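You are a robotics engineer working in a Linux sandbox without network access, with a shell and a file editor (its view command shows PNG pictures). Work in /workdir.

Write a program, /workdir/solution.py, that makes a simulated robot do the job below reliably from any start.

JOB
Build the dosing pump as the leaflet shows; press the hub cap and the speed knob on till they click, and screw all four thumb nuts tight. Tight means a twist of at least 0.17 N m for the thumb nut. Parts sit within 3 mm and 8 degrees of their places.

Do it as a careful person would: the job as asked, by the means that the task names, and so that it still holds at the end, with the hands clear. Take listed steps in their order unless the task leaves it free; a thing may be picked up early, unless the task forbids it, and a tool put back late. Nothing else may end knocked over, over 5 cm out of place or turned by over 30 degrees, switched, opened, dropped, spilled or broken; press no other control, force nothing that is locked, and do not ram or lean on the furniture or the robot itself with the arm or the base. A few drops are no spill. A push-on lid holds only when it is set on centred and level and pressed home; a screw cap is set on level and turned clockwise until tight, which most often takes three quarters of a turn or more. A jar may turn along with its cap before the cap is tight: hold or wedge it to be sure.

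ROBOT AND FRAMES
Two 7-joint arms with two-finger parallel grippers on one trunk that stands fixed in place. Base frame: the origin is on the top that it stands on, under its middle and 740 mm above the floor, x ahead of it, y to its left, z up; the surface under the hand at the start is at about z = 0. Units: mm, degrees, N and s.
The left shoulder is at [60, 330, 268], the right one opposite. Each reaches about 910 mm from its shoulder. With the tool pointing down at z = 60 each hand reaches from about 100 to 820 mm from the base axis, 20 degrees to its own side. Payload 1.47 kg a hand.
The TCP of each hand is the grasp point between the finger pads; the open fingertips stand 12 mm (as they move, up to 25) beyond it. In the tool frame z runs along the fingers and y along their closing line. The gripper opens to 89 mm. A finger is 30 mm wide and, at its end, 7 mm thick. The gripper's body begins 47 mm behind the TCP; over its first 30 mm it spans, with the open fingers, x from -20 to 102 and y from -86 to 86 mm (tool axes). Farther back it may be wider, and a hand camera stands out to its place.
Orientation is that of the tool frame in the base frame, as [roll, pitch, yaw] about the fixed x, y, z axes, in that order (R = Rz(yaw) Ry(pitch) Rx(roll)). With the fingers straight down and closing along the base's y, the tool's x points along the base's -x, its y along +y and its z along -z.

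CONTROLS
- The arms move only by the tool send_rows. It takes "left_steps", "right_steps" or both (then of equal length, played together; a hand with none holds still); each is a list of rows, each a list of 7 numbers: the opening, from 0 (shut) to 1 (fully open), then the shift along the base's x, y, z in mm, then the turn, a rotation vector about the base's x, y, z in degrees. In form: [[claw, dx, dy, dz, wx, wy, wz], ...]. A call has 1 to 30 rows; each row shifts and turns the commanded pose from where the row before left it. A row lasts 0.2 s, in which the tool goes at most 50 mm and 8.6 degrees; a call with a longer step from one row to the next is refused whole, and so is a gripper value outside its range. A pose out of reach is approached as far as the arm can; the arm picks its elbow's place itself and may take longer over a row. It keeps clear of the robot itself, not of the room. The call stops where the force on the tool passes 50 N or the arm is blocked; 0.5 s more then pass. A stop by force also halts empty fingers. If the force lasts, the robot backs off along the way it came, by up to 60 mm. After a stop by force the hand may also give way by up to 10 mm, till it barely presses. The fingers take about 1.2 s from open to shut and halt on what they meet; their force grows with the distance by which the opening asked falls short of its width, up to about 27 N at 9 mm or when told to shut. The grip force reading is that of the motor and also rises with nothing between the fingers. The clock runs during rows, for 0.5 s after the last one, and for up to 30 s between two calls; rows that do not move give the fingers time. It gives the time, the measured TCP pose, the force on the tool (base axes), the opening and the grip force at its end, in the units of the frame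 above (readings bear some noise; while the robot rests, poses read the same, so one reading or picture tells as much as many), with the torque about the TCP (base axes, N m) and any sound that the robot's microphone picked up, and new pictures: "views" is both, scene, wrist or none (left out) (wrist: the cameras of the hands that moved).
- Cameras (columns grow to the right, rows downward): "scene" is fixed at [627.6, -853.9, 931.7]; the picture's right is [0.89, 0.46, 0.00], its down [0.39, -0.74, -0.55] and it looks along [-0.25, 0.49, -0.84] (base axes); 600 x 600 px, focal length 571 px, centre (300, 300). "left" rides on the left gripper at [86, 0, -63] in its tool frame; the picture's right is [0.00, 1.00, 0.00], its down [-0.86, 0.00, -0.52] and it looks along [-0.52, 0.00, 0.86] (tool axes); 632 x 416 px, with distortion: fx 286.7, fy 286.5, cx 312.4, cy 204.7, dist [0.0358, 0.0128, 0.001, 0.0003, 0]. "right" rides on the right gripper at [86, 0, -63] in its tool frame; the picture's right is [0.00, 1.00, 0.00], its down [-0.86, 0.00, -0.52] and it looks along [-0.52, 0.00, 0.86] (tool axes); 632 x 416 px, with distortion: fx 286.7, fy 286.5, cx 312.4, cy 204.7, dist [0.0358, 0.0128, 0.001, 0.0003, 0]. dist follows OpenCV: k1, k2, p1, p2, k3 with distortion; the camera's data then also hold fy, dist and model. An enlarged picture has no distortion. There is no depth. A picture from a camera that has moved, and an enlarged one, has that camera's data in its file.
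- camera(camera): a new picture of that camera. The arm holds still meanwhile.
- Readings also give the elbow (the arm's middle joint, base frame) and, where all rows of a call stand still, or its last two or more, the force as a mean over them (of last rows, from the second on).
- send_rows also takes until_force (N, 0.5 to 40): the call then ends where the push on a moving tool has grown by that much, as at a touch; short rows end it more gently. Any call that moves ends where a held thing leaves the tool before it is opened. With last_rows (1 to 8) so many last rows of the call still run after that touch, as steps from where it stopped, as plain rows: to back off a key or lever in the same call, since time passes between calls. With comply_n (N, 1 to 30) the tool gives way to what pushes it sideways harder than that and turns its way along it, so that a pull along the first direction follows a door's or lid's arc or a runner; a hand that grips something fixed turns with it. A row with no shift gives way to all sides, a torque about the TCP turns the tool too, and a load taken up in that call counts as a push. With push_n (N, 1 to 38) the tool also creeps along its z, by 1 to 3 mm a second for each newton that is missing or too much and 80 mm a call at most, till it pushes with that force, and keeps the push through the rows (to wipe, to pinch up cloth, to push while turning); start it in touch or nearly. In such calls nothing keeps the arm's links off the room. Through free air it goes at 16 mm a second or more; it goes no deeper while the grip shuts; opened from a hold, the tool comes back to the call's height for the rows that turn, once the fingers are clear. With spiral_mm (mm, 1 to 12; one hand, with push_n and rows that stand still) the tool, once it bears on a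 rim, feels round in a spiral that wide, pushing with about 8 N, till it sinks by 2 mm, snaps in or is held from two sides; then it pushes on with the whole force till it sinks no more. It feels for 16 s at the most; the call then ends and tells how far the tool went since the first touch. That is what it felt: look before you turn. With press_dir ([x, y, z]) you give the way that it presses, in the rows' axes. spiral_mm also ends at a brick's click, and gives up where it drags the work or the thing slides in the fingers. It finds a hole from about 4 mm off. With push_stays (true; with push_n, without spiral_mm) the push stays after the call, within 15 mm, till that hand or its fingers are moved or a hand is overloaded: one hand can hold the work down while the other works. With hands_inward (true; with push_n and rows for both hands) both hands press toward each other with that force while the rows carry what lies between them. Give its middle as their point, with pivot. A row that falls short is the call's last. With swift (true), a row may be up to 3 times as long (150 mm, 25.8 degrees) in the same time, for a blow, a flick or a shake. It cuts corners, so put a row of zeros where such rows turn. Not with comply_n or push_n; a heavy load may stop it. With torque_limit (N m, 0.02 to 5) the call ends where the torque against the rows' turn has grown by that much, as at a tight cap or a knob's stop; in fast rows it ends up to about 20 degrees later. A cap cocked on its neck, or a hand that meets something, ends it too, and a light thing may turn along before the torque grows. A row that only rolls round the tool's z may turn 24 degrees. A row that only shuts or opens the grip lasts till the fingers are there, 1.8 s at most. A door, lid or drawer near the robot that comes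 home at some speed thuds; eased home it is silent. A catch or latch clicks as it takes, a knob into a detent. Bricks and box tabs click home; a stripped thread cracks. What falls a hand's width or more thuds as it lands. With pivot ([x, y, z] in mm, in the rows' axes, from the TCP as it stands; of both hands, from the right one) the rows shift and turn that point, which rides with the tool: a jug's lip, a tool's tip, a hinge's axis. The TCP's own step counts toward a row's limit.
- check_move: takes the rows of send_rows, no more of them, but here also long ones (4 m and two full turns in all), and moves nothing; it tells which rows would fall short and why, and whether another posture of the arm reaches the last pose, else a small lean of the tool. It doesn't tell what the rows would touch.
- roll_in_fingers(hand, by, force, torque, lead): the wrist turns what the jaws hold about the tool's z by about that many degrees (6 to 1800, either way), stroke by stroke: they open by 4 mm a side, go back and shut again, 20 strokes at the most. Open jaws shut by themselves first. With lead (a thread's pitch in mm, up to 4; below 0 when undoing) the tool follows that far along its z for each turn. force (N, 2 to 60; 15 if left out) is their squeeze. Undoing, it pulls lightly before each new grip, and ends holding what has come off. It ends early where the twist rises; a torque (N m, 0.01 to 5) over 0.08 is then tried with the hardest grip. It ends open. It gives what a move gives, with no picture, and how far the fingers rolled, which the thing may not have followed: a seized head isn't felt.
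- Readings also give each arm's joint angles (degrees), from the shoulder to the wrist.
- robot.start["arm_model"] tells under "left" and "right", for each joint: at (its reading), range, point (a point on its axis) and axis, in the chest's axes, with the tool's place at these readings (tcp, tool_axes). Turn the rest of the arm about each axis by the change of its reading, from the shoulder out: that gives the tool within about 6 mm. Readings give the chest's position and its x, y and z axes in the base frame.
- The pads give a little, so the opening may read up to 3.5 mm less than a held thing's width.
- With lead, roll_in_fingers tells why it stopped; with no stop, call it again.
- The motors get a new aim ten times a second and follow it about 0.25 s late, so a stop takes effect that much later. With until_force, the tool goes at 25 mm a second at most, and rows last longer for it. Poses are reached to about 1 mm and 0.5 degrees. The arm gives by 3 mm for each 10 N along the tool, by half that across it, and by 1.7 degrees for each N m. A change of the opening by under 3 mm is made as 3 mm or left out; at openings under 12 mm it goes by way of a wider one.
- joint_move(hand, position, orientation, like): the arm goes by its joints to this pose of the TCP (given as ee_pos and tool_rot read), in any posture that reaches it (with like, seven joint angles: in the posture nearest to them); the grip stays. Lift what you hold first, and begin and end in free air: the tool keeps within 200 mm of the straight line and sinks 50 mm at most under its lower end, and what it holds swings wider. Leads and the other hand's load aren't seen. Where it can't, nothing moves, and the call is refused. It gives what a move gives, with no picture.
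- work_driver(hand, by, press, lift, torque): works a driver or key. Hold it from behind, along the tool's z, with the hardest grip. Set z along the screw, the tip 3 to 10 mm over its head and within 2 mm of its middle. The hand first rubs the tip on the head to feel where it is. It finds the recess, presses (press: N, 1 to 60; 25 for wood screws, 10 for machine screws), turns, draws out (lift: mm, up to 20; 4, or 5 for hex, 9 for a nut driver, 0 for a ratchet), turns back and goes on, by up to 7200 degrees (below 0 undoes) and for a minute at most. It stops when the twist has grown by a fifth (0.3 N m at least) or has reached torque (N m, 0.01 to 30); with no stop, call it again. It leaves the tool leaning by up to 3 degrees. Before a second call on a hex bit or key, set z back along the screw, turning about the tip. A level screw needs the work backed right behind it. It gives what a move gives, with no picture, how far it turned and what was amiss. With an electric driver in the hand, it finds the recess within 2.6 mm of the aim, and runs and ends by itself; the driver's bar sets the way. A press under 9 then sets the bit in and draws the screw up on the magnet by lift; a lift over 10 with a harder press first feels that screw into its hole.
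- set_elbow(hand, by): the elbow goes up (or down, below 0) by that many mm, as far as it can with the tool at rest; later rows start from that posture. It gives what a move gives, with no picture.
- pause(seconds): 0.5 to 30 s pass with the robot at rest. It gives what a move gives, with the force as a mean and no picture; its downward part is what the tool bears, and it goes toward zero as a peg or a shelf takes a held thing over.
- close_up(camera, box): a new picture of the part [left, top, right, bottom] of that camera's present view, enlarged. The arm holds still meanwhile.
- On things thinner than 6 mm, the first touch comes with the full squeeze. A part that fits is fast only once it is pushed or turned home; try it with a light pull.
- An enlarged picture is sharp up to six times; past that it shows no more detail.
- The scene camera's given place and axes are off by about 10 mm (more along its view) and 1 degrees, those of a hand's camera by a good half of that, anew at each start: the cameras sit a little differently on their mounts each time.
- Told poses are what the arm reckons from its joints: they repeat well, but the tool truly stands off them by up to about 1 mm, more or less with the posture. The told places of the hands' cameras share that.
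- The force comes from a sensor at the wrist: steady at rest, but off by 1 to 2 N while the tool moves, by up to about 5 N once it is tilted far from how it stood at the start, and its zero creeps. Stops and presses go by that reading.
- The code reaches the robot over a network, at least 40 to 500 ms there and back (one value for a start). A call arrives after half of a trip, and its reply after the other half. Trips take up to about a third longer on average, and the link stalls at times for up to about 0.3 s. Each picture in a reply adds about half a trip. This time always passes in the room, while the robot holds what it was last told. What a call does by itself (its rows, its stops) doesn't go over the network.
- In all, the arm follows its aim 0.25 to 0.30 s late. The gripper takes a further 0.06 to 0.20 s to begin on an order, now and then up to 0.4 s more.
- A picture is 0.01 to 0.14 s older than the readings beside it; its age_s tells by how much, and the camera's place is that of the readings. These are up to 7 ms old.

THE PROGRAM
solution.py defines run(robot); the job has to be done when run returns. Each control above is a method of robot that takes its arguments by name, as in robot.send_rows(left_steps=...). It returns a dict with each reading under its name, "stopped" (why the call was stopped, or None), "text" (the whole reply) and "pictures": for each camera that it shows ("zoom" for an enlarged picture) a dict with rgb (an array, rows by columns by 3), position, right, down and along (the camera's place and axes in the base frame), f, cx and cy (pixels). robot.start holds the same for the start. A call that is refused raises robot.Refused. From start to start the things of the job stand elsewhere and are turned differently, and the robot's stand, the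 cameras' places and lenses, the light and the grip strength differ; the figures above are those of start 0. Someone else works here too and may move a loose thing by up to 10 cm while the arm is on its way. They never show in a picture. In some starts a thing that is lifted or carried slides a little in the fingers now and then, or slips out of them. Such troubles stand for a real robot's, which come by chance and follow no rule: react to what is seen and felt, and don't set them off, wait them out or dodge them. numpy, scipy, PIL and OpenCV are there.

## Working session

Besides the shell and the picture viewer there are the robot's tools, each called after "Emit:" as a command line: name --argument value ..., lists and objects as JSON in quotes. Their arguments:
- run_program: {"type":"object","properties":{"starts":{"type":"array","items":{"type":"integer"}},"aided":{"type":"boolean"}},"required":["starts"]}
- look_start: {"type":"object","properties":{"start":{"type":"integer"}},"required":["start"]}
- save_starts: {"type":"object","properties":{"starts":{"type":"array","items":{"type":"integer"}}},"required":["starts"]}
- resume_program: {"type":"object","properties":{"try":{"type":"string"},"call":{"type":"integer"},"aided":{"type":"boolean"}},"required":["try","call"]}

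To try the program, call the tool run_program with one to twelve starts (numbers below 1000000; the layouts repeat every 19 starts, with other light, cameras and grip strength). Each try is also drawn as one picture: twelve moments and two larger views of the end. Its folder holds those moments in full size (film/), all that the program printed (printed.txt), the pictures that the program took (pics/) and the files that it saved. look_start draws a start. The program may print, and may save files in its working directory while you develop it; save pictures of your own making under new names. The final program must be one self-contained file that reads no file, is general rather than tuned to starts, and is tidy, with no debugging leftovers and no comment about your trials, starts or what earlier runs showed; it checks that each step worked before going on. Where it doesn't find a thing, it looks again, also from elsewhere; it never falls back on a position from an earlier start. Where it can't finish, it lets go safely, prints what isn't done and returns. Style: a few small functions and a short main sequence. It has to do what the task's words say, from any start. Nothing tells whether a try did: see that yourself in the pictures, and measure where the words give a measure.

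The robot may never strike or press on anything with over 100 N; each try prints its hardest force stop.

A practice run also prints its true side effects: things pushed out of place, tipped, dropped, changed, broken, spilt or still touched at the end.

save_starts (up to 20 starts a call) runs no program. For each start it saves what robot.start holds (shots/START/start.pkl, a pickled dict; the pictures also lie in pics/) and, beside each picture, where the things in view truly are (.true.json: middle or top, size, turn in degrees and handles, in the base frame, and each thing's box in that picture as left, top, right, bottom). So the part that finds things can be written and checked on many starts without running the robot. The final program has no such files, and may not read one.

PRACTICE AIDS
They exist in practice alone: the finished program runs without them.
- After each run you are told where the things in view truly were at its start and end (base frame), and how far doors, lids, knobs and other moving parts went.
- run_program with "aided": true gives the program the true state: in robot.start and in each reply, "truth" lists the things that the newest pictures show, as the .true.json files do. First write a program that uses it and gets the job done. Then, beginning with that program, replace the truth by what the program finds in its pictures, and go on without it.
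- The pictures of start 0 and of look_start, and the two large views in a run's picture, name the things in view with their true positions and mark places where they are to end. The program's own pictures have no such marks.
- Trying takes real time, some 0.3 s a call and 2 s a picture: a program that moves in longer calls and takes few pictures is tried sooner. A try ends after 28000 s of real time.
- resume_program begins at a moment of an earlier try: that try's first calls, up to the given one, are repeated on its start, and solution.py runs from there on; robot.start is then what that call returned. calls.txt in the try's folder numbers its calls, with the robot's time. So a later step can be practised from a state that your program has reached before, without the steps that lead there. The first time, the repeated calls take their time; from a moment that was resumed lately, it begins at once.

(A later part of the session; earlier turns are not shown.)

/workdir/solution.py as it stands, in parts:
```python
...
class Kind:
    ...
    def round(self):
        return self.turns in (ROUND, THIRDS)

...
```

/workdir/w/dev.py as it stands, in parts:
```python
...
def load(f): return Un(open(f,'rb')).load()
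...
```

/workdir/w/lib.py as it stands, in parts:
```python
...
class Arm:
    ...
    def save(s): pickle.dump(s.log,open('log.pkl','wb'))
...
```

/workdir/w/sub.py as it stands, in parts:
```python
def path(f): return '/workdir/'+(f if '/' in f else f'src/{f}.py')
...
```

View /workdir/w/final_nuts.png

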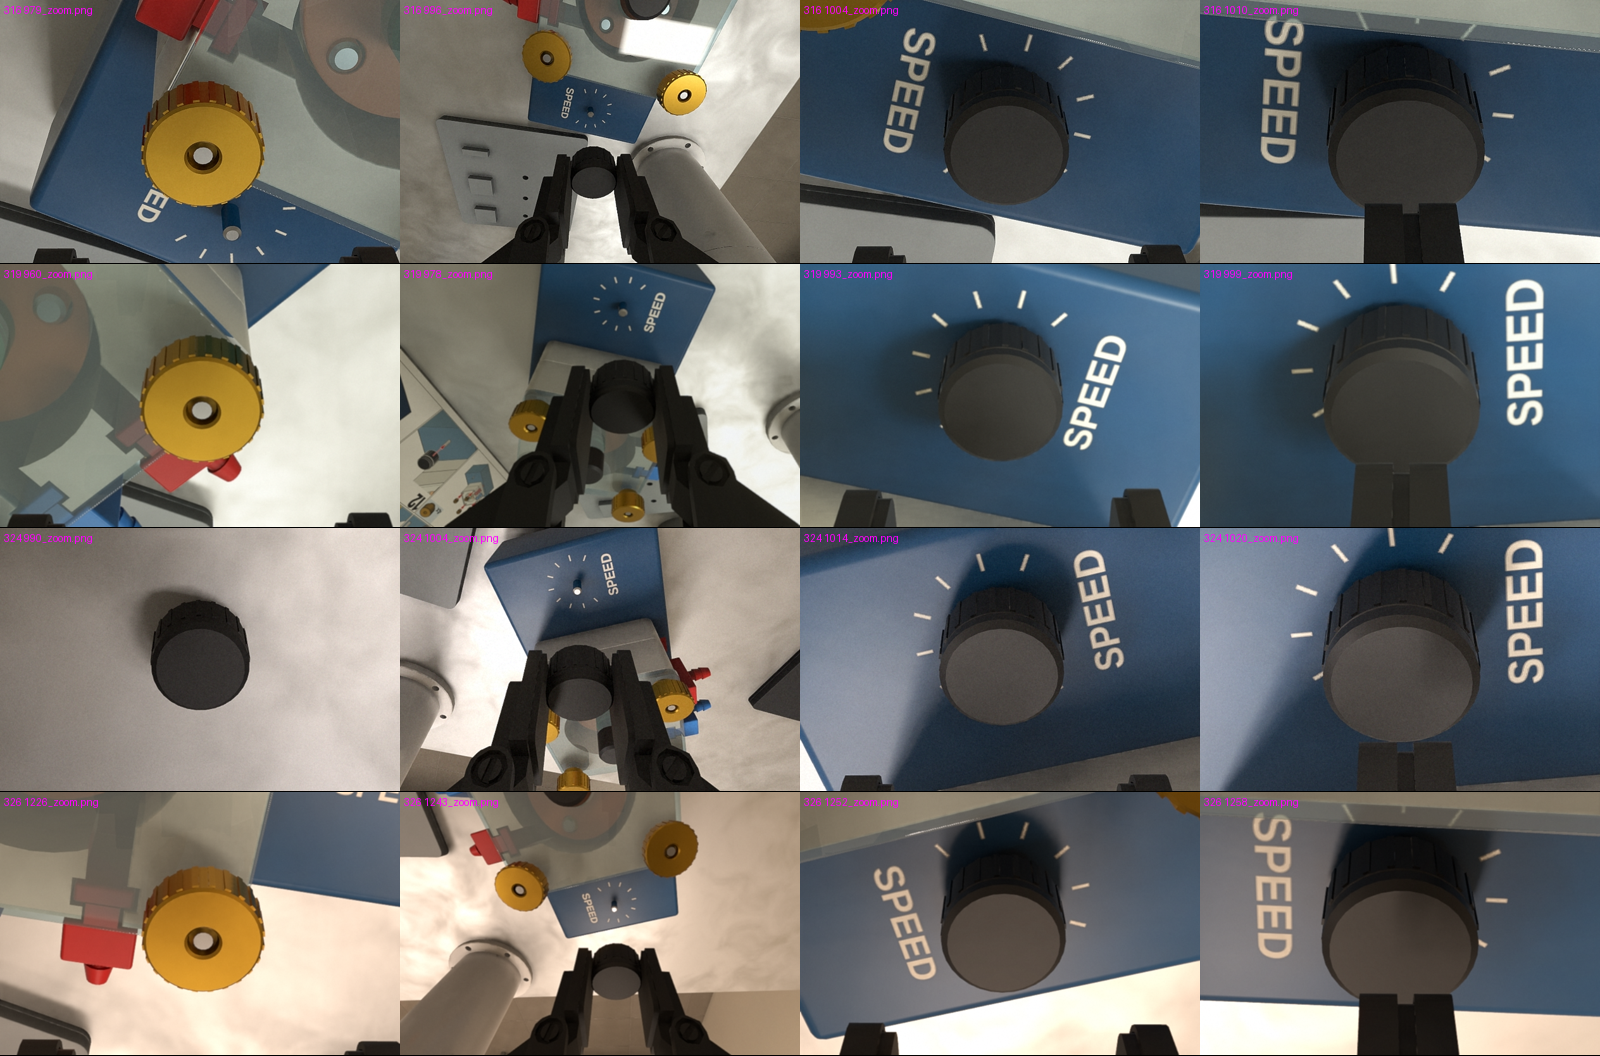

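```bash
cd /workdir && sed -n 1652,1698p solution.py && python3 - <<'E'
from PIL import Image, ImageDraw
import glob,os,json
W,H=400,264
im=Image.new('RGB',(W*4,H*4))
for r,s in enumerate((316,319,324,326)):
    fs=sorted(glob.glob(f'runs/065_start{s}/pics/*.png'),key=lambda f:int(os.path.basename(f).split('_')[0]))
    n=[int(os.path.basename(f).split('_')[0]) for f in fs]
    pick=[fs[i] for i in range(1,len(fs)) if n[i]-n[i-1]>=30]
    print(s,[os.path.basename(f) for f in pick])
    for c,f in enumerate(pick[-4:]):
        j=json.load(open(f[:-4]+'.json'))
        p=j.get('position')
        t=Image.open(f).convert('RGB'); t.thumbnail((W,H)); d=ImageDraw.Draw(t); d.text((4,4),f'{s} {os.path.basename(f)} cam {[round(v) for v in p]}',fill=(255,0,255)); im.paste(t,(c*W,r*H))
im.save('w/final_nuts2.png')
E
```

```text
def hover(bench, thing, height, width, turn=0):
    """Brings the fingers over a mounted part, set for a turn; gives the pose with their tips so high over its foot."""
    obstacles, plans = bench.obstacles(thing), []
    bench.hand.grip(width and width + 2 * GAP)
    for yaw in ROUND:
        pose = tool_pose(thing.pose[:3, 3] + (height + finger_reach(width)) * Z, yaw)
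        lopsided = abs(wrist(pose)[2] - turn / 2 - 180) if turn else 0
        plans.append((trouble_of(obstacles, pose, width) + lopsided / 9, [pose], pose))
    pose = first_in_reach(bench, plans)
    if pose is None:
        raise OutOfReach(f'the {thing.kind.name} is out of reach')
    bench.travel([raised(pose, 30)])
    follow_pump(bench, thing.shape, thing)
    return nudged(pose, (thing.pose - pose)[:3, 3] * (1, 1, 0))


def press(bench, step):
    """Presses a part home with the shut fingertips, harder each time, until it clicks; firmly if it already has."""
    hand, thing, earlier = bench.hand, bench.pump[step], bench.hand.clicks
    top = hover(bench, thing, thing.shape.corners[:, 2].max(), 0)
    hand.follow([raised(top, 4)], 15)
    for force in (14, 21, 28, 35):
        hand.sink(top[2, 3] - 20, 1, force)
        if hand.clicks > earlier or earlier and force >= 28:
            return hand.lift(APPROACH)
    raise Trouble(f'the {step.kind.name} does not click')


def screw(bench, step):
    """Runs a thumb nut down its stud until the wrist feels it tight."""
    hand, nut = bench.hand, bench.pump[step]
    pose, left = hover(bench, nut, 6, NUT_WIDTH, STROKE), (nut.pose - bench.seat(step))[2, 3]
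    if hand.feel(pose, 5, 6) > 2.5:
        raise Trouble('something is in the way of the thumb nut')
    turns, tight = hand.roll(left / PITCH + 3, TIGHT)
    if turns < .1 and not tight:
        tight = hand.wind(NUT_WIDTH, pose[2, 3] - left, TIGHT)
    nut.pose = raised(nut.pose, -min(turns * PITCH, left))
    if hand.width < NUT_WIDTH + GAP:
        hand.grip(NUT_WIDTH + 2 * GAP)
    hand.lift(APPROACH)
    seated = check_seat(bench, step, raised(nut.pose, (bench.seat(step) - nut.pose)[2, 3]))
    hand.unwind()
    if not (tight and seated):
        raise Trouble('the thumb nut is not tight yet')


316 ['722_zoom.png', '800_zoom.png', '877_zoom.png', '979_zoom.png']
319 ['726_zoom.png', '804_zoom.png', '883_zoom.png', '960_zoom.png']
324 ['728_zoom.png', '807_zoom.png', '884_zoom.png', '962_zoom.png']
326 ['660_zoom.png', '735_zoom.png', '803_zoom.png', '867_zoom.png', '934_zoom.png', '998_zoom.png', '1065_zoom.png', '1128_zoom.png', '1226_zoom.png']
```

View /workdir/w/final_nuts2.png

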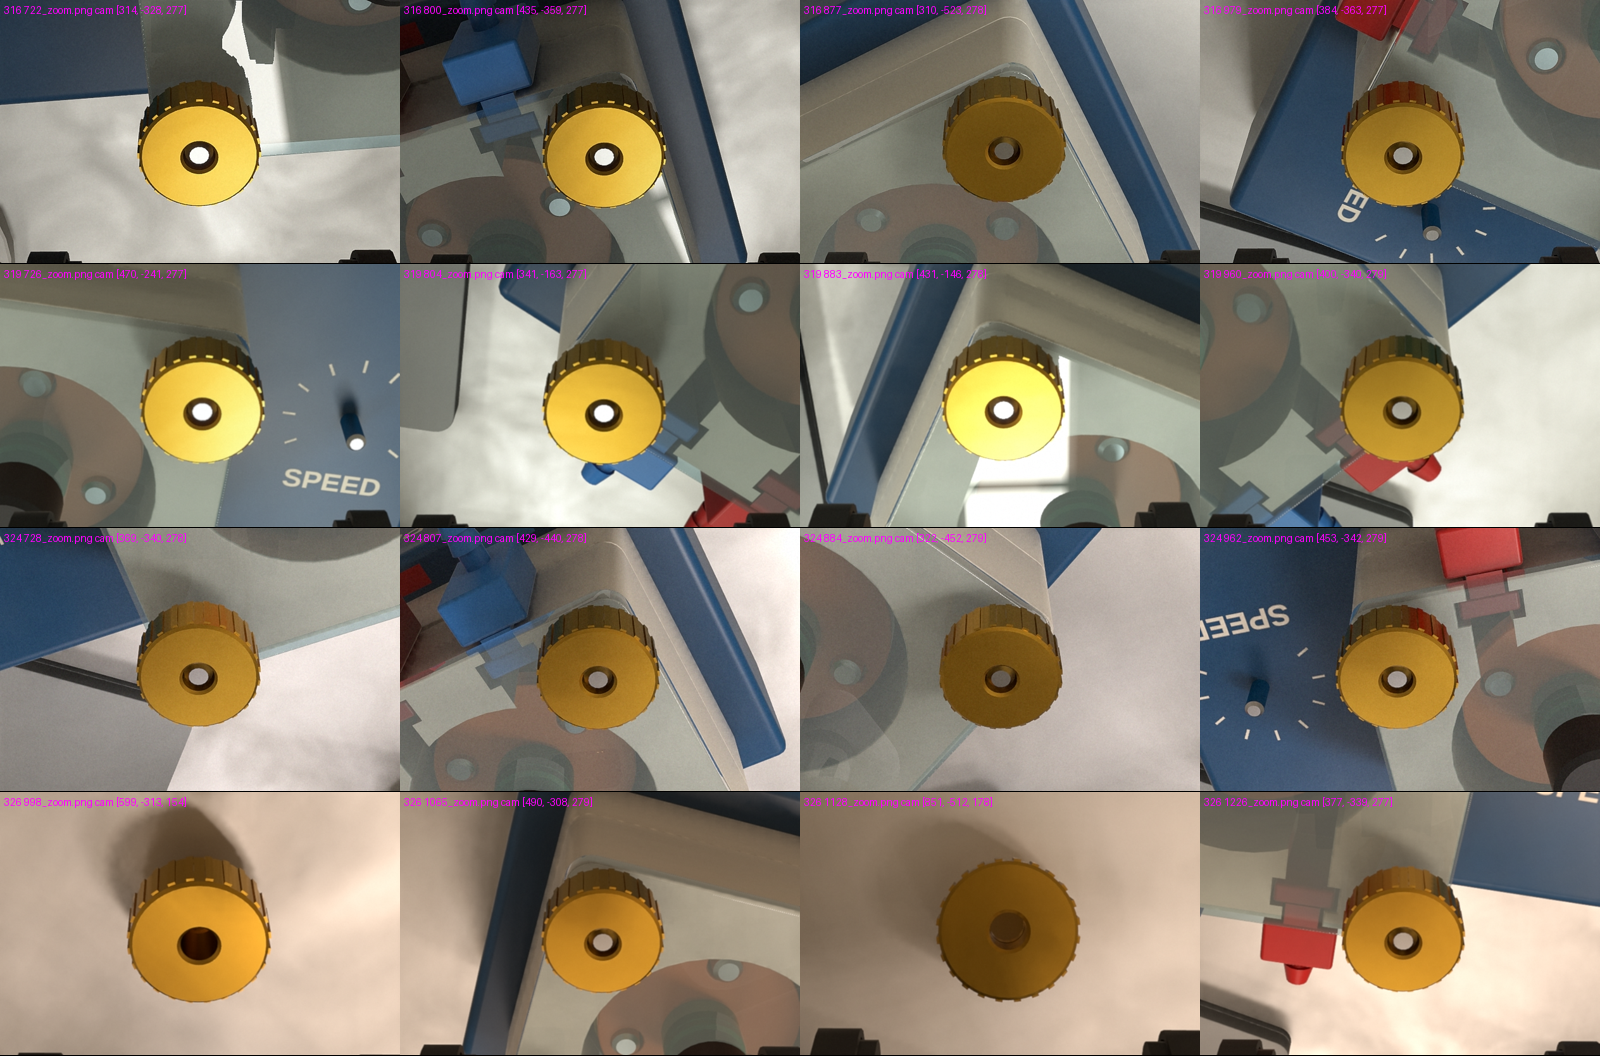

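```bash
cd /workdir && python3 - <<'E'
from PIL import Image, ImageDraw
import json
W,H=400,264
im=Image.new('RGB',(W*4,H))
for c,n in enumerate((803,934,1065,1226)):
    f=f'runs/065_start326/pics/{n}_zoom.png'
    p=json.load(open(f[:-4]+'.json'))['position']
    t=Image.open(f).convert('RGB'); t.thumbnail((W,H)); ImageDraw.Draw(t).text((4,4),f'326 {n} cam {[round(v) for v in p]}',fill=(255,0,255)); im.paste(t,(c*W,0))
im.save('w/final_nuts3.png')
E
cmp solution.py runs/065_start326/solution.py && echo unchanged; cat runs/065_start*/printed.txt | sort | uniq -c
```

```text
unchanged
     12 The pump is built.
      8 Trying again, since the part has slipped out of the fingers.
      2 Trying again, since the roller was not gripped.
      1 Trying again, since the thumb nut is not where it was.
      1 Trying again, since the track housing is not where it was.
```

View /workdir/w/final_nuts3.png

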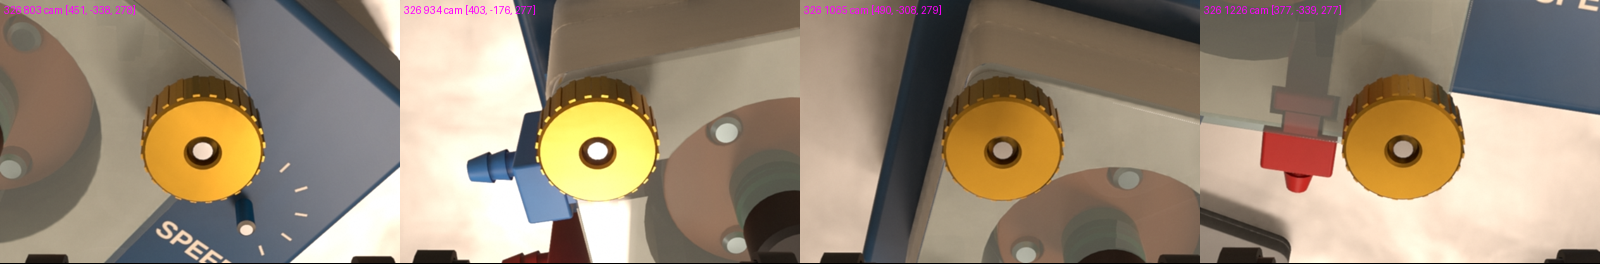

